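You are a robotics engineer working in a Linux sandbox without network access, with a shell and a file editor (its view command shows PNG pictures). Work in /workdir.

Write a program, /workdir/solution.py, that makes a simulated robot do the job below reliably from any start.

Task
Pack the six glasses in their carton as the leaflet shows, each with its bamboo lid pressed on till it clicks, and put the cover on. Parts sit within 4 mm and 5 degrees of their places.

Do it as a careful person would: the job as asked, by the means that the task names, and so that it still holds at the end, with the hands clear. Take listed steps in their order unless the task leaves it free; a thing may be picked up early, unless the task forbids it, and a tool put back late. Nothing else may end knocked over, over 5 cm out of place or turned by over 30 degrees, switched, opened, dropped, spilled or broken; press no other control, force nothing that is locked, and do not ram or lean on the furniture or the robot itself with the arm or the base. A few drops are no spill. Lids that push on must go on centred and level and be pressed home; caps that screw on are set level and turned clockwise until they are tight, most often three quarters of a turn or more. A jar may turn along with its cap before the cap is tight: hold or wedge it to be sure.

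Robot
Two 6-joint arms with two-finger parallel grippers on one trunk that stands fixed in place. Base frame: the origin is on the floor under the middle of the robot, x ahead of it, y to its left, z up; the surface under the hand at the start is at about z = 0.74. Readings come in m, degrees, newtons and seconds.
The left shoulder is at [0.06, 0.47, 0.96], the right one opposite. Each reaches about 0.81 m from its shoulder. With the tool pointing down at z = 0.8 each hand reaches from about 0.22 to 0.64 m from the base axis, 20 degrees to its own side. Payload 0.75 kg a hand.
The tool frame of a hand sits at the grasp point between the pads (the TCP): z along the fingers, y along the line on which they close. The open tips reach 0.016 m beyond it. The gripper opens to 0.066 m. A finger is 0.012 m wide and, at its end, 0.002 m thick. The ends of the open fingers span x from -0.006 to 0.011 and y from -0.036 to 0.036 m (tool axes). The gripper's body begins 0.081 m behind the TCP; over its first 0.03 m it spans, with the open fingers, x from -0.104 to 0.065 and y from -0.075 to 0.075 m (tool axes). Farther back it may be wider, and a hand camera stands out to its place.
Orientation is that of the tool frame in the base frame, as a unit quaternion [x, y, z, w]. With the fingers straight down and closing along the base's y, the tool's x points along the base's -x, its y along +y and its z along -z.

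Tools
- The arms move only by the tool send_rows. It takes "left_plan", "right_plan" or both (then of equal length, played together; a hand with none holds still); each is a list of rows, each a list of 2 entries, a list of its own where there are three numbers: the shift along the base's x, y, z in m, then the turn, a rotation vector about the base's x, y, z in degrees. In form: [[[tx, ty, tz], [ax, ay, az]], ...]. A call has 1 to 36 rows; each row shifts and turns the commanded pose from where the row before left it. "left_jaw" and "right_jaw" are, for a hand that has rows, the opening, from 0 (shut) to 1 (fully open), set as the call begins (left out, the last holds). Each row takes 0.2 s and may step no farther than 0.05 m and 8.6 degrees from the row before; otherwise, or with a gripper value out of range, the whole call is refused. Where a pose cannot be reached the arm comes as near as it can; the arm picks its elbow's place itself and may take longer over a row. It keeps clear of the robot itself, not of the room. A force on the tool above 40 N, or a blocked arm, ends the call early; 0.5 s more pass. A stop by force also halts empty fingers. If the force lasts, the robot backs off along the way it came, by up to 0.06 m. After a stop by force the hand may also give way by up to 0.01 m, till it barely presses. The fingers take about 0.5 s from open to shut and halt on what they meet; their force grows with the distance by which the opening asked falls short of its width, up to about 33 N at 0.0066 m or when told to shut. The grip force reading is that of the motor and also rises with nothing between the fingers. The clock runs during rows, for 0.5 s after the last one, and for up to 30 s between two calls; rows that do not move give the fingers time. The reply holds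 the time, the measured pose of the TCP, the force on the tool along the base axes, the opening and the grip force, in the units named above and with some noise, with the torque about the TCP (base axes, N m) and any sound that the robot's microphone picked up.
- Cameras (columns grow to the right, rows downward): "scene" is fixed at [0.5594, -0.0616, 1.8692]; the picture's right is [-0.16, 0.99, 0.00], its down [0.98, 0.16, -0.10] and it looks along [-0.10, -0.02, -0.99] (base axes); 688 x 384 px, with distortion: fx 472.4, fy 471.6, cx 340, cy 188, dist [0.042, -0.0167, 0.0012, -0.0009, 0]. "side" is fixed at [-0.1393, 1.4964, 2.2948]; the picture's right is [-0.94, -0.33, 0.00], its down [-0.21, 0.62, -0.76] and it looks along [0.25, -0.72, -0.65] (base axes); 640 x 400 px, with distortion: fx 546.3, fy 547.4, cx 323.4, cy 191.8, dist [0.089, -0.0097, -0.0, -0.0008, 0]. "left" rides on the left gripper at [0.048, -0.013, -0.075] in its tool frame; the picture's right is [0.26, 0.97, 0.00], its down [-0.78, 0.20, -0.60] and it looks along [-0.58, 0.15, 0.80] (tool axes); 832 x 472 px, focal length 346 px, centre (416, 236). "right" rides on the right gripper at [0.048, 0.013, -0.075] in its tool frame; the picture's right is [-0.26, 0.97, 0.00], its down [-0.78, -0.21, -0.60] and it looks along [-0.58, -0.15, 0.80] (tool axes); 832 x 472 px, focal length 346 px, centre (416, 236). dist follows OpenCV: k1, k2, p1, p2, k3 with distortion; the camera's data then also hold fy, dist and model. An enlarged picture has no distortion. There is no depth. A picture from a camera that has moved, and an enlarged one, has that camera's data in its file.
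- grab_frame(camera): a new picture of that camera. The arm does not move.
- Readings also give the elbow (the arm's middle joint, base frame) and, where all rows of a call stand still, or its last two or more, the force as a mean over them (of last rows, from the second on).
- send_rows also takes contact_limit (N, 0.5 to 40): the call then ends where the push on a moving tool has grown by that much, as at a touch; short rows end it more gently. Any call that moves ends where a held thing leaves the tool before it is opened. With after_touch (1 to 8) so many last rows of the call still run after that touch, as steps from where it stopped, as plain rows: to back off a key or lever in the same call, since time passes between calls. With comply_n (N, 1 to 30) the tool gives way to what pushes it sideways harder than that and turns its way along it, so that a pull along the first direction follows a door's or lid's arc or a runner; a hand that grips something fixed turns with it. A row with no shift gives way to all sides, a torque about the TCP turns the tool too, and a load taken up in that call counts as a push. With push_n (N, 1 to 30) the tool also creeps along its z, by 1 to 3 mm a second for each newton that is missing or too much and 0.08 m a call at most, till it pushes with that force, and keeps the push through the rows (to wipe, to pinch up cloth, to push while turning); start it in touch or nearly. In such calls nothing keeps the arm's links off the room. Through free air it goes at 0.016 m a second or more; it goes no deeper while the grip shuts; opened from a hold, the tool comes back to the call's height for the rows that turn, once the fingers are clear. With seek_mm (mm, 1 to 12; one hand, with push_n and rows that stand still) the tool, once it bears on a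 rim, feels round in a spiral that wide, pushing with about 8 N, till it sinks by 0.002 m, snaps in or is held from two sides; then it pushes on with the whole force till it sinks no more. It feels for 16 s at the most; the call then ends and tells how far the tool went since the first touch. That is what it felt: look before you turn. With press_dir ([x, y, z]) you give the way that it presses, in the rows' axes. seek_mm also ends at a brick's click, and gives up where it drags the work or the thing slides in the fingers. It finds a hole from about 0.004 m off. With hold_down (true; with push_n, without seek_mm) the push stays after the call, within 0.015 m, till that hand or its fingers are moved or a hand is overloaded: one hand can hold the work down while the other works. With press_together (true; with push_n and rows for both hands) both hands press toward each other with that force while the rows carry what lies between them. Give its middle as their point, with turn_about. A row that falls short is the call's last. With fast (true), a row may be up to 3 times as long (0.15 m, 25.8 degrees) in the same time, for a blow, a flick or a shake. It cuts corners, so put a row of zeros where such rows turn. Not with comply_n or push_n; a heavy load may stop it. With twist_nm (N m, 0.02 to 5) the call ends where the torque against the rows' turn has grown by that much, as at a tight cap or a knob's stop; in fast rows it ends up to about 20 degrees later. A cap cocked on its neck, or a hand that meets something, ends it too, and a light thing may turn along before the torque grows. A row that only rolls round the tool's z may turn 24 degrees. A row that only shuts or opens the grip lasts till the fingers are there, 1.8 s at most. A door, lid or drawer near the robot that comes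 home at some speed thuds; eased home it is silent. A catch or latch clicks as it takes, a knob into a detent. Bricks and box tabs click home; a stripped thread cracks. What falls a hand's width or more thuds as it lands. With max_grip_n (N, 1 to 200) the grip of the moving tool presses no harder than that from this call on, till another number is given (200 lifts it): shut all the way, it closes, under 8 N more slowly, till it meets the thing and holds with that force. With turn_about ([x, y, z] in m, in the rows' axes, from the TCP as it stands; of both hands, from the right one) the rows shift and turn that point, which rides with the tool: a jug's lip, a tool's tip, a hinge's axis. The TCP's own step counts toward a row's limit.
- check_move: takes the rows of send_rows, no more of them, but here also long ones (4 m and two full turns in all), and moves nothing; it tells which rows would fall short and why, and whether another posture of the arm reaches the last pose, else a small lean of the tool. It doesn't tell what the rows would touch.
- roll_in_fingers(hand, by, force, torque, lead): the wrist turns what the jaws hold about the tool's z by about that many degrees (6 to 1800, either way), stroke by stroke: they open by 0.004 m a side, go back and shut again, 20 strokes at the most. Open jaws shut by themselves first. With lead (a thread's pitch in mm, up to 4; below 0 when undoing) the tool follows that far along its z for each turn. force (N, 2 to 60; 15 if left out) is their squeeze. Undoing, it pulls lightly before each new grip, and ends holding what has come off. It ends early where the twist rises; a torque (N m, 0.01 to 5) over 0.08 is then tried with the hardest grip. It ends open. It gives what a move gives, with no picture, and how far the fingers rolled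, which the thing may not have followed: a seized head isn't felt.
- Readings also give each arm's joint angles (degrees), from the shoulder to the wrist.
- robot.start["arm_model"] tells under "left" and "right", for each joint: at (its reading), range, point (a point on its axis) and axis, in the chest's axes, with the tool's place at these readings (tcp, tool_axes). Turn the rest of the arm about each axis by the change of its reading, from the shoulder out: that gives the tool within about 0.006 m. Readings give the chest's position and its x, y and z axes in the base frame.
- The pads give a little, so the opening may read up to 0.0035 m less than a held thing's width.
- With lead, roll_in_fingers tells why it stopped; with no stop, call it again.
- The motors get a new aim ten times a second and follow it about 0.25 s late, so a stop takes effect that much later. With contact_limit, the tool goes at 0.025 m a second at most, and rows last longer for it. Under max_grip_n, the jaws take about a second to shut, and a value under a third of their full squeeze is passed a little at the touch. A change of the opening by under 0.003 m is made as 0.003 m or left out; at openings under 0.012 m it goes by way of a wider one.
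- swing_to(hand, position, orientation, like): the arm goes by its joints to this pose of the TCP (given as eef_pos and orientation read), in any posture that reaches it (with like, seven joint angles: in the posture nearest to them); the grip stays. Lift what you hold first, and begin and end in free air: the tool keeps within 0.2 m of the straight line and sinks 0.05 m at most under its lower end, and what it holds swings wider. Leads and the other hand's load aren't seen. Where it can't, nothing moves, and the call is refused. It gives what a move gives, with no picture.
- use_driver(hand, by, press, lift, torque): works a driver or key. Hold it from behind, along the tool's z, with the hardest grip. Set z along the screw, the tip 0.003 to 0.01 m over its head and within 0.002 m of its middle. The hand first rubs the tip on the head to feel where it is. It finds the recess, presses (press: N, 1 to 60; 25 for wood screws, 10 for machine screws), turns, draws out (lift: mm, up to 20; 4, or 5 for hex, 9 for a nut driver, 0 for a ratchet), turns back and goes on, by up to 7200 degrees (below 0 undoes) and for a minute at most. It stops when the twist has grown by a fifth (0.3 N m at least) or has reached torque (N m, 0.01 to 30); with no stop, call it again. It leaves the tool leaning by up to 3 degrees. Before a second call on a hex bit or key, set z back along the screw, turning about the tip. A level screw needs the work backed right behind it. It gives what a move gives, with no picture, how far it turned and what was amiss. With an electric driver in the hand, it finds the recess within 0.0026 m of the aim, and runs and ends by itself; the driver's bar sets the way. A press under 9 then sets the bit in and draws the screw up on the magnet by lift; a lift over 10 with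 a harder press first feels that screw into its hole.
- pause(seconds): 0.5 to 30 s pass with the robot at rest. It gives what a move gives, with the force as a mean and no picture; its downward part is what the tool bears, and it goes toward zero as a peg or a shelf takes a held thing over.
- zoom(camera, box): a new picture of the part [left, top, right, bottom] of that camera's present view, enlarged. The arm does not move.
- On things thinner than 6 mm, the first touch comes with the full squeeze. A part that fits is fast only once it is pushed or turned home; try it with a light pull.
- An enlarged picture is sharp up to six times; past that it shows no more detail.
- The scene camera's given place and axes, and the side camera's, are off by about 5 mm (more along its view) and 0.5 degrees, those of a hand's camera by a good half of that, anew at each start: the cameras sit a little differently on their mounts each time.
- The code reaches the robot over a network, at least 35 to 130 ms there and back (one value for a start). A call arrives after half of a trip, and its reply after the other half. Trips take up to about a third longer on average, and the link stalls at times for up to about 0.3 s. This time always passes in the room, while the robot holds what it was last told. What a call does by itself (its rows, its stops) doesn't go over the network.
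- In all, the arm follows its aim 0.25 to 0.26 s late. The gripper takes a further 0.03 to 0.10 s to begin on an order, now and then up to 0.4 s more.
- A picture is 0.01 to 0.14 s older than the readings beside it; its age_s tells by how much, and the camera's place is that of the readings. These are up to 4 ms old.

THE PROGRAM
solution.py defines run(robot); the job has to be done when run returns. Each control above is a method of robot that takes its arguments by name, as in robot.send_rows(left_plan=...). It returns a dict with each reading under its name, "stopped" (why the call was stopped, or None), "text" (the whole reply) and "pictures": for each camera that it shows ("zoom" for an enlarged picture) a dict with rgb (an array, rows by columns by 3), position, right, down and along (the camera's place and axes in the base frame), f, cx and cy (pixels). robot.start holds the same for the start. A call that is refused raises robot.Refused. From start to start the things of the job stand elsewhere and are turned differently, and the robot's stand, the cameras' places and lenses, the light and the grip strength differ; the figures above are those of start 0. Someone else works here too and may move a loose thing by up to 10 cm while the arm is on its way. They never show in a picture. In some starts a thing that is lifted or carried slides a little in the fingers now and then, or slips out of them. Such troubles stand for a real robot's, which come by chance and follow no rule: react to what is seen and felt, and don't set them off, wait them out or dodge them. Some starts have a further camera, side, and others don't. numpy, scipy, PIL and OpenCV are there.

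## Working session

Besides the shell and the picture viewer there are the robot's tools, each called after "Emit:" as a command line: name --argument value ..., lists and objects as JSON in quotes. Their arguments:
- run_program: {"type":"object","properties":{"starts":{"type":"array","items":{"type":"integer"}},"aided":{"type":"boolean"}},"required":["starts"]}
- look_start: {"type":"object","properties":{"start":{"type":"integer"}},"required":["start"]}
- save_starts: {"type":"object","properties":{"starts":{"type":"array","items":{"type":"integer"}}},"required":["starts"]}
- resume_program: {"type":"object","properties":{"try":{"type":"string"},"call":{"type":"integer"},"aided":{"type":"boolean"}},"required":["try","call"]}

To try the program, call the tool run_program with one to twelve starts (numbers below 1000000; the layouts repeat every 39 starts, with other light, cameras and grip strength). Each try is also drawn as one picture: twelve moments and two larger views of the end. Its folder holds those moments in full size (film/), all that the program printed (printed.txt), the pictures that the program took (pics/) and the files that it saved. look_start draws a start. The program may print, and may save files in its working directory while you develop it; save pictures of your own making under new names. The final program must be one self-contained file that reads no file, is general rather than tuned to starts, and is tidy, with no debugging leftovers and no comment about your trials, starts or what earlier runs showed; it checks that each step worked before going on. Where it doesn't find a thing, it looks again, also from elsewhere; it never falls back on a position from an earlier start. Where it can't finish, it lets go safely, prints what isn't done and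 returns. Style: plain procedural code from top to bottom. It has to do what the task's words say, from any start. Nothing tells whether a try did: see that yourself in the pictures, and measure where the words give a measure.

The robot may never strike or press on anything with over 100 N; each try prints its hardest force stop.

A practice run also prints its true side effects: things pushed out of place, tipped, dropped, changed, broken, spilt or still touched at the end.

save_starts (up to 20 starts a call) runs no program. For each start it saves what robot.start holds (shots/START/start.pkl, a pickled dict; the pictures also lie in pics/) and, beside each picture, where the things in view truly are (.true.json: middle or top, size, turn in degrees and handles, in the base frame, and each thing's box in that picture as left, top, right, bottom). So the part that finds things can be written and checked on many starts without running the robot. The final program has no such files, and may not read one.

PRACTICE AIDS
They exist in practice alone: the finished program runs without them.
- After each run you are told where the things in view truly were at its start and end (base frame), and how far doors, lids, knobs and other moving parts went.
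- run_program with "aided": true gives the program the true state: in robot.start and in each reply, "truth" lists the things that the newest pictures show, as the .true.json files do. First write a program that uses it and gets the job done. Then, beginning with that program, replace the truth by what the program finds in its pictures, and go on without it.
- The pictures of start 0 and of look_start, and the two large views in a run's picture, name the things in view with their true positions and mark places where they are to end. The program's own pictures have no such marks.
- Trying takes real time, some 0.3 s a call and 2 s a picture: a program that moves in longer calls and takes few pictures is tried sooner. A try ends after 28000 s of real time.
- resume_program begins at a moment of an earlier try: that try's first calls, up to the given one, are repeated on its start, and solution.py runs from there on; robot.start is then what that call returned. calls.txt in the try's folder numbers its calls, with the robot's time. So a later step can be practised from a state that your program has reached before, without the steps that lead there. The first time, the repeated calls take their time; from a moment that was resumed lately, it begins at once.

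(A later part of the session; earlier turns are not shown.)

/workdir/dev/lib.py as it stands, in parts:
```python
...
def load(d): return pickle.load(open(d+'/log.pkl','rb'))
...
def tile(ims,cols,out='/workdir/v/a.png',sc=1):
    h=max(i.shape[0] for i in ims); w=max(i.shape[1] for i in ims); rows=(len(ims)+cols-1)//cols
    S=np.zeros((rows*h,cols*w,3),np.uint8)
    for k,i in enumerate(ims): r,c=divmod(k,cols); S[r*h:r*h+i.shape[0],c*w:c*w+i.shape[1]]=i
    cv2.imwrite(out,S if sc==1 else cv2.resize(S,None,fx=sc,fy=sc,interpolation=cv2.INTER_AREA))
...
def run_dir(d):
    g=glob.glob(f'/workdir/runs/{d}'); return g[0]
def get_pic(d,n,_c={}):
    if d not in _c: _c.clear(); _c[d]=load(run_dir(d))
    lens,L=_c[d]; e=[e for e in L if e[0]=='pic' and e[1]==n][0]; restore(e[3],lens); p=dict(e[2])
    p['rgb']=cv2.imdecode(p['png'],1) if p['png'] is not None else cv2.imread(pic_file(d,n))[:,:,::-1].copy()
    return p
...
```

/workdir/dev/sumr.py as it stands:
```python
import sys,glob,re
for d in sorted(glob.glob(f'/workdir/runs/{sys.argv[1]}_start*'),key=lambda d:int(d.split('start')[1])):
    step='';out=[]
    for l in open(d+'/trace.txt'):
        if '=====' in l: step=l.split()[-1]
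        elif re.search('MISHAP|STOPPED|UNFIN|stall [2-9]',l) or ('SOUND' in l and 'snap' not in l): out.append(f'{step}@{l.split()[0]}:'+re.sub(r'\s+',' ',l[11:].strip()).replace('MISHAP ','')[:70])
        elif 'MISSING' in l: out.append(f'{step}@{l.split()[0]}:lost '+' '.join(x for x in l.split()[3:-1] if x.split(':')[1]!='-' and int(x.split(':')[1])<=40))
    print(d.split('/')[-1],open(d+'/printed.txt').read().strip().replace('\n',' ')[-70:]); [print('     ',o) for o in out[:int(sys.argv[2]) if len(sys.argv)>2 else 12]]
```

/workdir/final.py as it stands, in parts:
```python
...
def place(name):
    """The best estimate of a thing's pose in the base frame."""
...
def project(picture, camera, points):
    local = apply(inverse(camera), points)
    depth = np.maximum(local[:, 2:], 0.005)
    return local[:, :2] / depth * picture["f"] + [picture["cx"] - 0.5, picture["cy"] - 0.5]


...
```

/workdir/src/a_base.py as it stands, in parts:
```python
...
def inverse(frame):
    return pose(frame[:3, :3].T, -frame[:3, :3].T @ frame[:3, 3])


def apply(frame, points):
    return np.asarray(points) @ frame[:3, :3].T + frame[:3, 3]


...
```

Emit:
run_program --starts '[133,134,135,136,137,138,141,143,147,149,150,152]'

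```text
start 133: the program ran to its end; ended at 1221 s after 961 calls; force stops 0; side effects: none; picture: runs/033_start133/film.png
truly, at the start (base frame, m): six-cell carton middle [0.466, -0.07, 0.779], turned -21.0 degrees; small can glass middle [0.464, 0.339, 0.801], turned 90.0 degrees; small can glass middle [0.464, 0.244, 0.801], turned 130.0 degrees; small can glass middle [0.464, 0.149, 0.801], turned 170.0 degrees; small can glass middle [0.55, 0.339, 0.801], turned -150.0 degrees; small can glass middle [0.55, 0.244, 0.801], turned -110.0 degrees; small can glass middle [0.736, 0.246, 0.796], turned -32.0 degrees; long divider middle [0.385, -0.335, 0.785], turned -90.0 degrees; short divider middle [0.347, -0.335, 0.785], turned -90.0 degrees; short divider middle [0.309, -0.335, 0.785], turned -90.0 degrees; straw box middle [0.51, -0.482, 0.795], turned 0.0 degrees; brush tube middle [0.35, -0.475, 0.801], turned 90.0 degrees; carton cover middle [0.51, -0.33, 0.796], turned -90.0 degrees; small bamboo lid middle [0.378, 0.338, 0.753], turned 90.0 degrees; small bamboo lid middle [0.378, 0.244, 0.753], turned 145.0 degrees; small bamboo lid middle [0.378, 0.149, 0.753], turned -160.0 degrees
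truly, at the end (base frame, m): six-cell carton middle [0.352, -0.019, 0.779], turned 179.0 degrees; small can glass middle [0.352, -0.036, 0.8], turned 122.0 degrees; small can glass middle [0.416, -0.038, 0.8], turned 160.0 degrees; small can glass middle [0.352, 0.027, 0.8], turned 140.0 degrees; small can glass middle [0.288, -0.035, 0.8], turned -135.0 degrees; small can glass middle [0.416, 0.025, 0.8], turned 145.0 degrees; small can glass middle [0.291, 0.026, 0.8], turned 88.0 degrees; long divider middle [0.353, -0.006, 0.784], turned -1.0 degrees; short divider middle [0.322, -0.006, 0.784], turned 90.0 degrees; short divider middle [0.384, -0.006, 0.784], turned 90.0 degrees; straw box middle [0.366, -0.081, 0.794], turned 180.0 degrees; brush tube middle [0.271, -0.082, 0.8], turned -90.0 degrees; carton cover middle [0.352, -0.019, 0.846], turned 179.0 degrees; small bamboo lid middle [0.416, 0.025, 0.857], turned -135.0 degrees; small bamboo lid middle [0.288, -0.035, 0.855], turned -81.0 degrees; small bamboo lid middle [0.291, 0.026, 0.855], turned 20.0 degrees
DONE
cpu 76 calls 961

start 134: the program ran to its end; ended at 1334 s after 964 calls; force stops 0; side effects: none; picture: runs/033_start134/film.png
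truly, at the start (base frame, m): six-cell carton middle [0.506, -0.06, 0.779], turned -161.0 degrees; small can glass middle [0.479, 0.336, 0.801], turned 91.0 degrees; small can glass middle [0.459, 0.242, 0.801], turned 143.0 degrees; small can glass middle [0.482, 0.146, 0.801], turned 171.0 degrees; small can glass middle [0.565, 0.337, 0.801], turned -149.0 degrees; small can glass middle [0.676, 0.218, 0.796], turned 175.0 degrees; small can glass middle [0.568, 0.147, 0.801], turned -69.0 degrees; long divider middle [0.39, -0.323, 0.785], turned -91.0 degrees; short divider middle [0.352, -0.323, 0.785], turned -91.0 degrees; short divider middle [0.314, -0.322, 0.785], turned -91.0 degrees; straw box middle [0.513, -0.472, 0.795], turned -1.0 degrees; brush tube middle [0.353, -0.463, 0.801], turned 89.0 degrees; carton cover middle [0.515, -0.32, 0.796], turned -91.0 degrees; small bamboo lid middle [0.393, 0.334, 0.753], turned 91.0 degrees; small bamboo lid middle [0.316, 0.003, 0.748], turned 156.0 degrees; small bamboo lid middle [0.396, 0.144, 0.753], turned -159.0 degrees
truly, at the end (base frame, m): six-cell carton middle [0.365, -0.028, 0.779], turned 179.0 degrees; small can glass middle [0.365, -0.044, 0.8], turned -29.0 degrees; small can glass middle [0.428, -0.046, 0.8], turned -171.0 degrees; small can glass middle [0.365, 0.018, 0.8], turned 81.0 degrees; small can glass middle [0.429, 0.017, 0.8], turned -179.0 degrees; small can glass middle [0.303, 0.018, 0.8], turned 146.0 degrees; small can glass middle [0.302, -0.045, 0.8], turned -84.0 degrees; long divider middle [0.365, -0.014, 0.784], turned -1.0 degrees; short divider middle [0.334, -0.014, 0.784], turned 90.0 degrees; short divider middle [0.397, -0.014, 0.784], turned 90.0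 degrees; straw box middle [0.378, -0.09, 0.794], turned 179.0 degrees; brush tube middle [0.285, -0.089, 0.8], turned -91.0 degrees; carton cover middle [0.364, -0.028, 0.846], turned 179.0 degrees; small bamboo lid middle [0.429, 0.017, 0.855], turned -44.0 degrees; small bamboo lid middle [0.303, 0.018, 0.855], turned 36.0 degrees; small bamboo lid middle [0.302, -0.045, 0.855], turned 171.0 degrees
DONE
cpu 77 calls 964

start 135: the program ran to its end; ended at 1248 s after 955 calls; force stops 0; side effects: none; picture: runs/033_start135/film.png
truly, at the start (base frame, m): six-cell carton middle [0.468, 0.033, 0.779], turned -88.0 degrees; small can glass middle [0.483, 0.42, 0.801], turned 90.0 degrees; small can glass middle [0.483, 0.325, 0.801], turned 130.0 degrees; small can glass middle [0.398, 0.226, 0.801], turned -64.0 degrees; small can glass middle [0.569, 0.42, 0.801], turned -150.0 degrees; small can glass middle [0.569, 0.325, 0.801], turned -110.0 degrees; small can glass middle [0.538, 0.237, 0.801], turned 83.0 degrees; long divider middle [0.385, -0.235, 0.785], turned -90.0 degrees; short divider middle [0.347, -0.235, 0.785], turned -90.0 degrees; short divider middle [0.309, -0.235, 0.785], turned -90.0 degrees; straw box middle [0.51, -0.382, 0.795], turned 0.0 degrees; brush tube middle [0.35, -0.375, 0.801], turned 90.0 degrees; carton cover middle [0.51, -0.23, 0.796], turned -90.0 degrees; small bamboo lid middle [0.397, 0.42, 0.753], turned 90.0 degrees; small bamboo lid middle [0.397, 0.325, 0.753], turned 145.0 degrees; small bamboo lid middle [0.321, 0.108, 0.748], turned -145.0 degrees
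truly, at the end (base frame, m): six-cell carton middle [0.357, 0.015, 0.779], turned -180.0 degrees; small can glass middle [0.357, 0.06, 0.8], turned -90.0 degrees; small can glass middle [0.357, -0.004, 0.8], turned 175.0 degrees; small can glass middle [0.42, -0.002, 0.8], turned 26.0 degrees; small can glass middle [0.293, -0.004, 0.8], turned 120.0 degrees; small can glass middle [0.293, 0.061, 0.8], turned -140.0 degrees; small can glass middle [0.42, 0.062, 0.8], turned -67.0 degrees; long divider middle [0.357, 0.028, 0.784], turned 0.0 degrees; short divider middle [0.326, 0.027, 0.784], turned 90.0 degrees; short divider middle [0.389, 0.029, 0.784], turned 90.0 degrees; straw box middle [0.371, -0.048, 0.794], turned 180.0 degrees; brush tube middle [0.278, -0.048, 0.8], turned -105.0 degrees; carton cover middle [0.356, 0.015, 0.846], turned -180.0 degrees; small bamboo lid middle [0.293, -0.004, 0.855], turned -120.0 degrees; small bamboo lid middle [0.42, 0.062, 0.855], turned -50.0 degrees; small bamboo lid middle [0.293, 0.061, 0.855], turned 21.0 degrees
DONE
cpu 68 calls 955

start 136: the program ran to its end; ended at 1236 s after 947 calls; force stops 0; side effects: none; picture: runs/033_start136/film.png
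truly, at the start (base frame, m): six-cell carton middle [0.496, -0.106, 0.779], turned 173.0 degrees; small can glass middle [0.468, 0.285, 0.801], turned 91.0 degrees; small can glass middle [0.469, 0.19, 0.801], turned 131.0 degrees; small can glass middle [0.47, 0.095, 0.801], turned 171.0 degrees; small can glass middle [0.554, 0.285, 0.801], turned -149.0 degrees; small can glass middle [0.734, 0.153, 0.796], turned 9.0 degrees; small can glass middle [0.562, 0.139, 0.801], turned -179.0 degrees; long divider middle [0.385, -0.385, 0.785], turned -90.0 degrees; short divider middle [0.347, -0.385, 0.785], turned -90.0 degrees; short divider middle [0.309, -0.385, 0.785], turned -90.0 degrees; straw box middle [0.51, -0.532, 0.795], turned 0.0 degrees; brush tube middle [0.35, -0.525, 0.801], turned 90.0 degrees; carton cover middle [0.51, -0.38, 0.796], turned -90.0 degrees; small bamboo lid middle [0.382, 0.284, 0.753], turned 91.0 degrees; small bamboo lid middle [0.383, 0.189, 0.753], turned 146.0 degrees; small bamboo lid middle [0.384, 0.094, 0.753], turned -159.0 degrees
truly, at the end (base frame, m): six-cell carton middle [0.354, -0.076, 0.779], turned -180.0 degrees; small can glass middle [0.353, -0.031, 0.8], turned 135.0 degrees; small can glass middle [0.354, -0.094, 0.8], turned 70.0 degrees; small can glass middle [0.418, -0.096, 0.8], turned 125.0 degrees; small can glass middle [0.418, -0.03, 0.8], turned 165.0 degrees; small can glass middle [0.292, -0.032, 0.8], turned 100.0 degrees; small can glass middle [0.29, -0.094, 0.8], turned -164.0 degrees; long divider middle [0.354, -0.062, 0.784], turned 0.0 degrees; short divider middle [0.322, -0.063, 0.784], turned 90.0 degrees; short divider middle [0.385, -0.062, 0.784], turned 91.0 degrees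; straw box middle [0.367, -0.139, 0.794], turned 0.0 degrees; brush tube middle [0.273, -0.139, 0.8], turned -76.0 degrees; carton cover middle [0.352, -0.076, 0.846], turned 0.0 degrees; small bamboo lid middle [0.292, -0.032, 0.855], turned -165.0 degrees; small bamboo lid middle [0.29, -0.094, 0.855], turned -5.0 degrees; small bamboo lid middle [0.418, -0.03, 0.855], turned -130.0 degrees
DONE
cpu 68 calls 947

start 137: the program ran to its end; ended at 1376 s after 1021 calls; force stops 0; side effects: none; picture: runs/033_start137/film.png
truly, at the start (base frame, m): six-cell carton middle [0.392, -0.068, 0.779], turned 84.0 degrees; small can glass middle [0.483, 0.32, 0.801], turned 90.0 degrees; small can glass middle [0.483, 0.225, 0.801], turned 130.0 degrees; small can glass middle [0.483, 0.13, 0.801], turned 170.0 degrees; small can glass middle [0.569, 0.32, 0.801], turned -150.0 degrees; small can glass middle [0.569, 0.225, 0.801], turned -110.0 degrees; small can glass middle [0.709, 0.217, 0.796], turned -104.0 degrees; long divider middle [0.385, -0.335, 0.785], turned -90.0 degrees; short divider middle [0.347, -0.335, 0.785], turned -90.0 degrees; short divider middle [0.309, -0.335, 0.785], turned -90.0 degrees; straw box middle [0.51, -0.482, 0.795], turned 0.0 degrees; brush tube middle [0.35, -0.475, 0.801], turned 90.0 degrees; carton cover middle [0.51, -0.33, 0.796], turned -90.0 degrees; small bamboo lid middle [0.397, 0.32, 0.753], turned 90.0 degrees; small bamboo lid middle [0.397, 0.225, 0.753], turned 145.0 degrees; small bamboo lid middle [0.397, 0.13, 0.753], turned -160.0 degrees
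truly, at the end (base frame, m): six-cell carton middle [0.358, -0.037, 0.779], turned -180.0 degrees; small can glass middle [0.422, -0.054, 0.8], turned -28.0 degrees; small can glass middle [0.36, -0.056, 0.8], turned 24.0 degrees; small can glass middle [0.358, 0.008, 0.8], turned 156.0 degrees; small can glass middle [0.42, 0.008, 0.8], turned -180.0 degrees; small can glass middle [0.295, -0.056, 0.8], turned -155.0 degrees; small can glass middle [0.297, 0.007, 0.8], turned -135.0 degrees; long divider middle [0.358, -0.023, 0.784], turned 0.0 degrees; short divider middle [0.327, -0.024, 0.784], turned 91.0 degrees; short divider middle [0.389, -0.023, 0.784], turned 91.0 degrees; straw box middle [0.373, -0.1, 0.794], turned 1.0 degrees; brush tube middle [0.276, -0.101, 0.8], turned -90.0 degrees; carton cover middle [0.357, -0.035, 0.846], turned -180.0 degrees; small bamboo lid middle [0.42, 0.008, 0.855], turned -45.0 degrees; small bamboo lid middle [0.295, -0.056, 0.855], turned 26.0 degrees; small bamboo lid middle [0.297, 0.007, 0.855], turned -175.0 degrees
DONE
cpu 78 calls 1021

start 138: the program ran to its end; ended at 1216 s after 957 calls; force stops 0; side effects: none; picture: runs/033_start138/film.png
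truly, at the start (base frame, m): six-cell carton middle [0.407, 0.027, 0.779], turned 0.0 degrees; small can glass middle [0.461, 0.383, 0.801], turned 90.0 degrees; small can glass middle [0.462, 0.288, 0.801], turned 130.0 degrees; small can glass middle [0.463, 0.193, 0.801], turned 170.0 degrees; small can glass middle [0.547, 0.384, 0.801], turned -150.0 degrees; small can glass middle [0.695, 0.289, 0.796], turned 2.0 degrees; small can glass middle [0.549, 0.194, 0.801], turned -70.0 degrees; long divider middle [0.387, -0.304, 0.785], turned -89.0 degrees; short divider middle [0.349, -0.305, 0.785], turned -89.0 degrees; short divider middle [0.311, -0.305, 0.785], turned -89.0 degrees; straw box middle [0.514, -0.449, 0.795], turned 1.0 degrees; brush tube middle [0.354, -0.445, 0.801], turned 91.0 degrees; carton cover middle [0.512, -0.297, 0.796], turned -89.0 degrees; small bamboo lid middle [0.375, 0.383, 0.753], turned 90.0 degrees; small bamboo lid middle [0.376, 0.288, 0.753], turned 145.0 degrees; small bamboo lid middle [0.377, 0.193, 0.753], turned -160.0 degrees
truly, at the end (base frame, m): six-cell carton middle [0.35, 0.012, 0.779], turned -179.0 degrees; small can glass middle [0.414, -0.006, 0.8], turned 121.0 degrees; small can glass middle [0.35, 0.056, 0.8], turned -19.0 degrees; small can glass middle [0.351, -0.007, 0.8], turned -143.0 degrees; small can glass middle [0.412, 0.059, 0.8], turned 136.0 degrees; small can glass middle [0.289, 0.055, 0.8], turned -27.0 degrees; small can glass middle [0.288, -0.005, 0.8], turned 156.0 degrees; long divider middle [0.35, 0.025, 0.784], turned 1.0 degrees; short divider middle [0.318, 0.025, 0.784], turned 90.0 degrees; short divider middle [0.381, 0.026, 0.784], turned 91.0 degrees; straw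 box middle [0.365, -0.052, 0.794], turned -179.0 degrees; brush tube middle [0.269, -0.052, 0.8], turned -89.0 degrees; carton cover middle [0.349, 0.011, 0.846], turned -180.0 degrees; small bamboo lid middle [0.412, 0.059, 0.855], turned -134.0 degrees; small bamboo lid middle [0.288, -0.005, 0.855], turned -49.0 degrees; small bamboo lid middle [0.289, 0.055, 0.855], turned 21.0 degrees
DONE
cpu 66 calls 957

start 141: the program ran to its end; ended at 1111 s after 699 calls; force stops 0; side effects: none; picture: runs/033_start141/film.png
truly, at the start (base frame, m): six-cell carton middle [0.405, -0.104, 0.779], turned -17.0 degrees; small can glass middle [0.47, 0.295, 0.801], turned 91.0 degrees; small can glass middle [0.472, 0.2, 0.801], turned 131.0 degrees; small can glass middle [0.473, 0.105, 0.801], turned 171.0 degrees; small can glass middle [0.556, 0.296, 0.801], turned -149.0 degrees; small can glass middle [0.562, 0.134, 0.801], turned -8.0 degrees; small can glass middle [0.679, 0.236, 0.796], turned 169.0 degrees; long divider middle [0.385, -0.385, 0.785], turned -90.0 degrees; short divider middle [0.347, -0.385, 0.785], turned -90.0 degrees; short divider middle [0.309, -0.385, 0.785], turned -90.0 degrees; straw box middle [0.51, -0.532, 0.795], turned 0.0 degrees; brush tube middle [0.35, -0.525, 0.801], turned 90.0 degrees; carton cover middle [0.51, -0.38, 0.796], turned -90.0 degrees; small bamboo lid middle [0.384, 0.293, 0.753], turned 91.0 degrees; small bamboo lid middle [0.386, 0.198, 0.753], turned 146.0 degrees; small bamboo lid middle [0.387, 0.103, 0.753], turned -159.0 degrees
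truly, at the end (base frame, m): six-cell carton middle [0.356, -0.064, 0.779], turned -180.0 degrees; small can glass middle [0.42, -0.081, 0.8], turned 121.0 degrees; small can glass middle [0.357, -0.081, 0.8], turned 161.0 degrees; small can glass middle [0.357, -0.019, 0.8], turned 171.0 degrees; small can glass middle [0.549, 0.215, 0.773], turned -176.0 degrees; small can glass middle [0.561, 0.132, 0.801], turned -8.0 degrees; small can glass middle [0.679, 0.236, 0.796], turned 169.0 degrees; long divider middle [0.356, -0.05, 0.784], turned 0.0 degrees; short divider middle [0.324, -0.05, 0.784], turned 90.0 degrees; short divider middle [0.388, -0.05, 0.784], turned 90.0 degrees; straw box middle [0.371, -0.125, 0.794], turned 180.0 degrees; brush tube middle [0.276, -0.127, 0.8], turned -76.0 degrees; carton cover middle [0.51, -0.38, 0.796], turned -90.0 degrees; small bamboo lid middle [0.384, 0.293, 0.753], turned 91.0 degrees; small bamboo lid middle [0.386, 0.198, 0.753], turned 146.0 degrees; small bamboo lid middle [0.387, 0.103, 0.753], turned -159.0 degrees
UNFINISHED glass3 cannot find: glass 5
cpu 56 calls 699

start 143: the program ran to its end; ended at 1349 s after 954 calls; force stops 0; side effects: none; picture: runs/033_start143/film.png
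truly, at the start (base frame, m): six-cell carton middle [0.486, -0.076, 0.779], turned -10.0 degrees; small can glass middle [0.525, 0.313, 0.801], turned 88.0 degrees; small can glass middle [0.523, 0.218, 0.801], turned 128.0 degrees; small can glass middle [0.52, 0.123, 0.801], turned 168.0 degrees; small can glass middle [0.611, 0.31, 0.801], turned -152.0 degrees; small can glass middle [0.609, 0.215, 0.801], turned -112.0 degrees; small can glass middle [0.606, 0.121, 0.801], turned -72.0 degrees; long divider middle [0.437, -0.326, 0.785], turned -93.0 degrees; short divider middle [0.399, -0.324, 0.785], turned -93.0 degrees; short divider middle [0.361, -0.322, 0.785], turned -93.0 degrees; straw box middle [0.554, -0.478, 0.795], turned -3.0 degrees; brush tube middle [0.395, -0.464, 0.801], turned 87.0 degrees; carton cover middle [0.562, -0.327, 0.796], turned -93.0 degrees; small bamboo lid middle [0.439, 0.315, 0.753], turned 88.0 degrees; small bamboo lid middle [0.437, 0.22, 0.753], turned 143.0 degrees; small bamboo lid middle [0.434, 0.125, 0.753], turned -162.0 degrees
truly, at the end (base frame, m): six-cell carton middle [0.407, -0.048, 0.779], turned 177.0 degrees; small can glass middle [0.41, -0.004, 0.8], turned 71.0 degrees; small can glass middle [0.407, -0.065, 0.8], turned 66.0 degrees; small can glass middle [0.469, -0.069, 0.8], turned 106.0 degrees; small can glass middle [0.346, 0.001, 0.8], turned 175.0 degrees; small can glass middle [0.343, -0.064, 0.8], turned -144.0 degrees; small can glass middle [0.471, -0.006, 0.8], turned -74.0 degrees; long divider middle [0.407, -0.035, 0.784], turned -3.0 degrees; short divider middle [0.376, -0.034, 0.784], turned 87.0 degrees; short divider middle [0.439, -0.037, 0.784], turned 87.0 degrees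; straw box middle [0.417, -0.112, 0.794], turned 177.0 degrees; brush tube middle [0.323, -0.108, 0.8], turned -95.0 degrees; carton cover middle [0.405, -0.05, 0.846], turned 177.0 degrees; small bamboo lid middle [0.346, 0.001, 0.855], turned -124.0 degrees; small bamboo lid middle [0.343, -0.064, 0.855], turned -173.0 degrees; small bamboo lid middle [0.471, -0.006, 0.855], turned -90.0 degrees
DONE
cpu 71 calls 954

start 147: the program ran to its end; ended at 1219 s after 972 calls; force stops 0; side effects: none; picture: runs/033_start147/film.png
truly, at the start (base frame, m): six-cell carton middle [0.383, -0.035, 0.779], turned -156.0 degrees; small can glass middle [0.482, 0.368, 0.801], turned 89.0 degrees; small can glass middle [0.481, 0.273, 0.801], turned 129.0 degrees; small can glass middle [0.48, 0.178, 0.801], turned 169.0 degrees; small can glass middle [0.568, 0.367, 0.801], turned -151.0 degrees; small can glass middle [0.722, 0.261, 0.796], turned -104.0 degrees; small can glass middle [0.571, 0.15, 0.801], turned 22.0 degrees; long divider middle [0.385, -0.335, 0.785], turned -90.0 degrees; short divider middle [0.347, -0.335, 0.785], turned -90.0 degrees; short divider middle [0.309, -0.335, 0.785], turned -90.0 degrees; straw box middle [0.51, -0.482, 0.795], turned 0.0 degrees; brush tube middle [0.35, -0.475, 0.801], turned 90.0 degrees; carton cover middle [0.51, -0.33, 0.796], turned -90.0 degrees; small bamboo lid middle [0.396, 0.369, 0.753], turned 89.0 degrees; small bamboo lid middle [0.395, 0.274, 0.753], turned 144.0 degrees; small bamboo lid middle [0.386, 0.191, 0.753], turned 95.0 degrees
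truly, at the end (base frame, m): six-cell carton middle [0.359, 0.011, 0.779], turned 180.0 degrees; small can glass middle [0.359, 0.057, 0.8], turned -91.0 degrees; small can glass middle [0.358, -0.008, 0.8], turned 174.0 degrees; small can glass middle [0.422, -0.008, 0.8], turned 139.0 degrees; small can glass middle [0.422, 0.055, 0.8], turned 44.0 degrees; small can glass middle [0.296, 0.057, 0.8], turned -1.0 degrees; small can glass middle [0.297, -0.007, 0.8], turned 7.0 degrees; long divider middle [0.36, 0.024, 0.784], turned 0.0 degrees; short divider middle [0.328, 0.024, 0.784], turned 90.0 degrees; short divider middle [0.391, 0.024, 0.784], turned 90.0 degrees; straw box middle [0.372, -0.052, 0.794], turned 180.0 degrees; brush tube middle [0.278, -0.052, 0.8], turned -91.0 degrees; carton cover middle [0.358, 0.012, 0.846], turned 179.0 degrees; small bamboo lid middle [0.296, 0.057, 0.855], turned -150.0 degrees; small bamboo lid middle [0.297, -0.007, 0.855], turned -52.0 degrees; small bamboo lid middle [0.422, 0.055, 0.855], turned 79.0 degrees
DONE
cpu 70 calls 972

start 149: the program ran to its end; ended at 1263 s after 968 calls; force stops 0; side effects: none; picture: runs/033_start149/film.png
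truly, at the start (base frame, m): six-cell carton middle [0.47, -0.069, 0.779], turned -30.0 degrees; small can glass middle [0.469, 0.356, 0.801], turned 88.0 degrees; small can glass middle [0.466, 0.261, 0.801], turned 128.0 degrees; small can glass middle [0.484, 0.147, 0.801], turned -42.0 degrees; small can glass middle [0.555, 0.353, 0.801], turned -152.0 degrees; small can glass middle [0.552, 0.258, 0.801], turned -112.0 degrees; small can glass middle [0.744, 0.159, 0.796], turned 29.0 degrees; long divider middle [0.388, -0.342, 0.785], turned -90.0 degrees; short divider middle [0.35, -0.341, 0.785], turned -90.0 degrees; short divider middle [0.312, -0.341, 0.785], turned -90.0 degrees; straw box middle [0.513, -0.489, 0.795], turned 0.0 degrees; brush tube middle [0.353, -0.481, 0.801], turned 90.0 degrees; carton cover middle [0.513, -0.337, 0.796], turned -90.0 degrees; small bamboo lid middle [0.383, 0.359, 0.753], turned 88.0 degrees; small bamboo lid middle [0.38, 0.264, 0.753], turned 143.0 degrees; small bamboo lid middle [0.376, 0.169, 0.753], turned -162.0 degrees
truly, at the end (base frame, m): six-cell carton middle [0.35, 0.004, 0.779], turned 178.0 degrees; small can glass middle [0.35, -0.014, 0.8], turned -17.0 degrees; small can glass middle [0.411, -0.015, 0.8], turned 37.0 degrees; small can glass middle [0.351, 0.046, 0.8], turned -163.0 degrees; small can glass middle [0.287, -0.012, 0.8], turned 102.0 degrees; small can glass middle [0.414, 0.046, 0.8], turned 171.0 degrees; small can glass middle [0.288, 0.05, 0.8], turned 59.0 degrees; long divider middle [0.35, 0.017, 0.784], turned -2.0 degrees; short divider middle [0.319, 0.018, 0.784], turned 89.0 degrees; short divider middle [0.382, 0.015, 0.784], turned 89.0 degrees; straw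 box middle [0.362, -0.06, 0.794], turned 178.0 degrees; brush tube middle [0.268, -0.056, 0.8], turned -92.0 degrees; carton cover middle [0.348, 0.002, 0.846], turned 178.0 degrees; small bamboo lid middle [0.288, 0.05, 0.855], turned -118.0 degrees; small bamboo lid middle [0.287, -0.012, 0.855], turned -84.0 degrees; small bamboo lid middle [0.414, 0.046, 0.855], turned -179.0 degrees
DONE
cpu 66 calls 968

start 150: the program ran to its end; ended at 1258 s after 988 calls; force stops 0; side effects: none; picture: runs/033_start150/film.png
truly, at the start (base frame, m): six-cell carton middle [0.47, 0.008, 0.779], turned -154.0 degrees; small can glass middle [0.521, 0.4, 0.801], turned 88.0 degrees; small can glass middle [0.517, 0.305, 0.801], turned 128.0 degrees; small can glass middle [0.514, 0.21, 0.801], turned 168.0 degrees; small can glass middle [0.607, 0.397, 0.801], turned -152.0 degrees; small can glass middle [0.603, 0.302, 0.801], turned -112.0 degrees; small can glass middle [0.6, 0.207, 0.801], turned -72.0 degrees; long divider middle [0.435, -0.285, 0.785], turned -90.0 degrees; short divider middle [0.397, -0.285, 0.785], turned -90.0 degrees; short divider middle [0.359, -0.285, 0.785], turned -90.0 degrees; straw box middle [0.56, -0.432, 0.795], turned 0.0 degrees; brush tube middle [0.4, -0.425, 0.801], turned 90.0 degrees; carton cover middle [0.56, -0.28, 0.796], turned -90.0 degrees; small bamboo lid middle [0.435, 0.404, 0.753], turned 88.0 degrees; small bamboo lid middle [0.431, 0.309, 0.753], turned 143.0 degrees; small bamboo lid middle [0.428, 0.224, 0.753], turned -91.0 degrees
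truly, at the end (base frame, m): six-cell carton middle [0.397, 0.008, 0.779], turned 179.0 degrees; small can glass middle [0.399, 0.05, 0.8], turned -94.0 degrees; small can glass middle [0.399, -0.011, 0.8], turned 22.0 degrees; small can glass middle [0.46, -0.011, 0.8], turned 91.0 degrees; small can glass middle [0.336, 0.052, 0.8], turned 166.0 degrees; small can glass middle [0.334, -0.01, 0.8], turned -161.0 degrees; small can glass middle [0.462, 0.051, 0.8], turned 164.0 degrees; long divider middle [0.398, 0.021, 0.784], turned -1.0 degrees; short divider middle [0.366, 0.021, 0.784], turned 89.0 degrees; short divider middle [0.43, 0.02, 0.784], turned 90.0 degrees; straw box middle [0.41, -0.055, 0.794], turned 179.0 degrees; brush tube middle [0.314, -0.053, 0.8], turned -98.0 degrees; carton cover middle [0.396, 0.007, 0.846], turned 179.0 degrees; small bamboo lid middle [0.336, 0.052, 0.857], turned -93.0 degrees; small bamboo lid middle [0.334, -0.01, 0.855], turned -39.0 degrees; small bamboo lid middle [0.462, 0.051, 0.855], turned -2.0 degrees
DONE
cpu 70 calls 988

start 152: the program ran to its end; ended at 1272 s after 955 calls; force stops 0; side effects: none; picture: runs/033_start152/film.png
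truly, at the start (base frame, m): six-cell carton middle [0.523, -0.046, 0.779], turned -71.0 degrees; small can glass middle [0.515, 0.356, 0.801], turned 90.0 degrees; small can glass middle [0.515, 0.261, 0.801], turned 130.0 degrees; small can glass middle [0.515, 0.166, 0.801], turned 170.0 degrees; small can glass middle [0.601, 0.356, 0.801], turned -150.0 degrees; small can glass middle [0.733, 0.218, 0.796], turned -148.0 degrees; small can glass middle [0.601, 0.166, 0.801], turned -70.0 degrees; long divider middle [0.432, -0.336, 0.785], turned -94.0 degrees; short divider middle [0.394, -0.334, 0.785], turned -94.0 degrees; short divider middle [0.356, -0.332, 0.785], turned -94.0 degrees; straw box middle [0.547, -0.491, 0.795], turned -4.0 degrees; brush tube middle [0.388, -0.474, 0.801], turned 86.0 degrees; carton cover middle [0.564, -0.364, 0.796], turned 86.0 degrees; small bamboo lid middle [0.429, 0.356, 0.753], turned 90.0 degrees; small bamboo lid middle [0.429, 0.261, 0.753], turned 145.0 degrees; small bamboo lid middle [0.429, 0.166, 0.753], turned -160.0 degrees
truly, at the end (base frame, m): six-cell carton middle [0.406, -0.003, 0.779], turned 179.0 degrees; small can glass middle [0.405, -0.02, 0.8], turned 105.0 degrees; small can glass middle [0.469, -0.024, 0.8], turned 159.0 degrees; small can glass middle [0.407, 0.041, 0.8], turned 78.0 degrees; small can glass middle [0.469, 0.04, 0.8], turned 179.0 degrees; small can glass middle [0.346, 0.043, 0.8], turned 120.0 degrees; small can glass middle [0.342, -0.019, 0.8], turned -101.0 degrees; long divider middle [0.406, 0.01, 0.784], turned -1.0 degrees; short divider middle [0.374, 0.011, 0.784], turned 88.0 degrees; short divider middle [0.438, 0.009, 0.784], turned 89.0 degrees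; straw box middle [0.418, -0.066, 0.794], turned 178.0 degrees; brush tube middle [0.326, -0.063, 0.8], turned -95.0 degrees; carton cover middle [0.406, -0.003, 0.846], turned -2.0 degrees; small bamboo lid middle [0.469, 0.04, 0.855], turned -62.0 degrees; small bamboo lid middle [0.346, 0.043, 0.855], turned 85.0 degrees; small bamboo lid middle [0.342, -0.019, 0.855], turned -178.0 degrees
DONE
cpu 73 calls 955
```

```bash
cd /workdir; python3 dev/sumr.py 033 8; sed -n '/===== glass3/,$p' runs/033_start141/trace.txt | cut -c1-200 | head -40
```

```text
033_start133 DONE cpu 76 calls 961
033_start134 DONE cpu 77 calls 964
      carton@70:the carton is not where it was
033_start135 DONE cpu 68 calls 955
033_start136 DONE cpu 68 calls 947
      lid3@792:stall 2 11.9 to 3.0 reached 9.1 -1.2
033_start137 DONE cpu 78 calls 1021
      carton@42:the carton is not where it was
      carton@62:STOPPED right stopped in row 8 (right hand): the held thing left the t
      carton@62:in carry stopped in row 8 (right hand): the held thing left the tool; 
      carton@67:stopped in row 8 (right hand): the held thing left the tool; the comma
      glass0@364:stall 2 76.9 to 73.0 reached 79.8 -1.1
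      glass1@421:STOPPED left stopped in row 6 (left hand): the held thing left the too
      glass1@421:in carry stopped in row 6 (left hand): the held thing left the tool; t
      glass1@426:stopped in row 6 (left hand): the held thing left the tool; the comman
033_start138 DONE cpu 66 calls 957
033_start141 UNFINISHED glass3 cannot find: glass 5 cpu 56 calls 699
      carton@53:STOPPED right stopped in row 5 (right hand): the held thing left the t
      carton@53:in carry stopped in row 5 (right hand): the held thing left the tool; 
      carton@58:stopped in row 5 (right hand): the held thing left the tool; the comma
      long@97:lost sh1:21
      glass3@526:SOUND send_rows thud
      glass3@526:STOPPED left stopped in row 9 (left hand): the held thing left the too
      glass3@526:in carry stopped in row 9 (left hand): the held thing left the tool; t
      glass3@531:stopped in row 9 (left hand): the held thing left the tool; the comman
033_start143 DONE cpu 71 calls 954
      short1@171:lost sh2:0
      lid1@684:the lid 1 is not where it was
033_start147 DONE cpu 70 calls 972
033_start149 DONE cpu 66 calls 968
033_start150 DONE cpu 70 calls 988
      lid5@881:the lid 2 is not where it was
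033_start152 DONE cpu 73 calls 955
      long@92:stall 2 63.0 to 55.0 reached 62.7 4.7
 510   696 ===== glass3
 514   696 check can:84 gl1:96 gl5:86 gl6:86 li1:- li2:100 li3:- li4:99 li5:97 li6:- cor:100 
 514   696 plan glass 5 left tilt 20 score 0.55 yaw 15 to -30
 518   704  look left glass 5:0.85
 521   708  look left glass 5:0.80
 522   710  at grip [ 1.2 -0.5  0.7]
 523   712  width 55.0 26.5
 525   714  look left glass 5:0.79
 526   714 SOUND send_rows thud
 526   717 STOPPED left stopped in row 9 (left hand): the held thing left the tool; the commanded pose is now the measured one
 526   717 MISHAP in carry stopped in row 9 (left hand): the held thing left the tool; the commanded pose is now the measured one 0.0065
 531   725 MISHAP stopped in row 9 (left hand): the held thing left the tool; the commanded pose is now the measured one
 543   736 glass 0.79
 545   742 glass
 548   750 glass
 551   760 glass
 554   772 glass
 557   783 glass
 560   794 glass
 563   802 glass
 566   808 glass
 567   811 MISHAP cannot find: glass 5
 576   811 glass 0.81
 578   817 glass
 581   826 glass
 584   835 glass
 587   847 glass
 590   858 glass
 593   868 glass
 596   877 glass
 599   883 glass
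 600   886 MISHAP cannot find: glass 5
 609   886 glass 0.80 0.80
 611   892 glass
 614   900 glass
 617   911 glass
 620   922 glass
 623   933 glass
 626   944 glass
 629   952 glass
```

View /workdir/runs/033_start141/film.png

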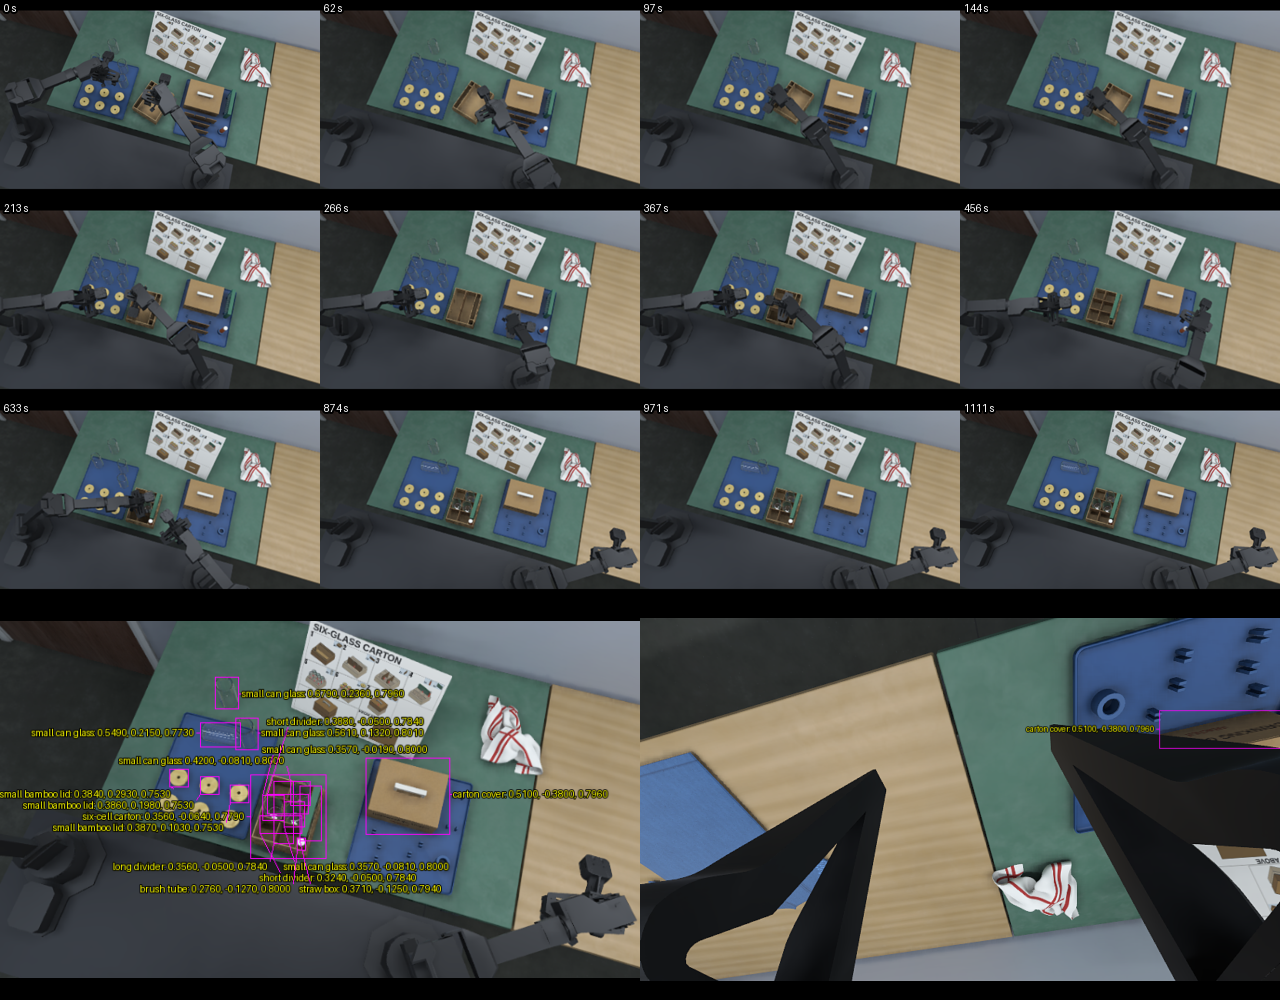

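```bash
cd /workdir/dev; cat > t8.py <<'E'
from lib import *
d='033_start141'; lens,L=load(run_dir(d))
ns=[e[1] for e in L if e[0]=='pic' and 530<e[1]<580]; print(ns)
ims=[]
for n in ns:
    p=get_pic(d,n); cam=place(p['camera']); P=np.array([[0.549,0.215,0.773]])
    c=project(p,cam,P)[0]; dist=np.linalg.norm(P[0]-cam[:3,3]); h=int(p['f']*0.1/dist)
    if 0<c[0]<p['rgb'].shape[1] and 0<c[1]<p['rgb'].shape[0] and apply(inverse(cam),P)[0,2]>0:
        im=cv2.getRectSubPix(p['rgb'][:,:,::-1].copy(),(2*h,2*h),tuple(c)); ims.append(cv2.resize(im,(500,500),interpolation=cv2.INTER_CUBIC)); print(n,p['camera'],h)
tile(ims[:6],3)
for e in L:
    if e[0]=='call' and 523<=e[1]<=526: print(e[1],e[5]['left'][:3,3])
E
python3 t8.py
```

```text
[543, 545, 548, 551, 554, 557, 560, 563, 566, 576, 578]
543 scene camera 104
545 left camera 71
548 right camera 45
551 left camera 80
554 right camera 60
557 left camera 95
563 left camera 58
576 scene camera 104
578 left camera 70
523 [0.56  0.29  0.847]
524 [0.56  0.291 0.88 ]
526 [0.555 0.265 0.984]
```

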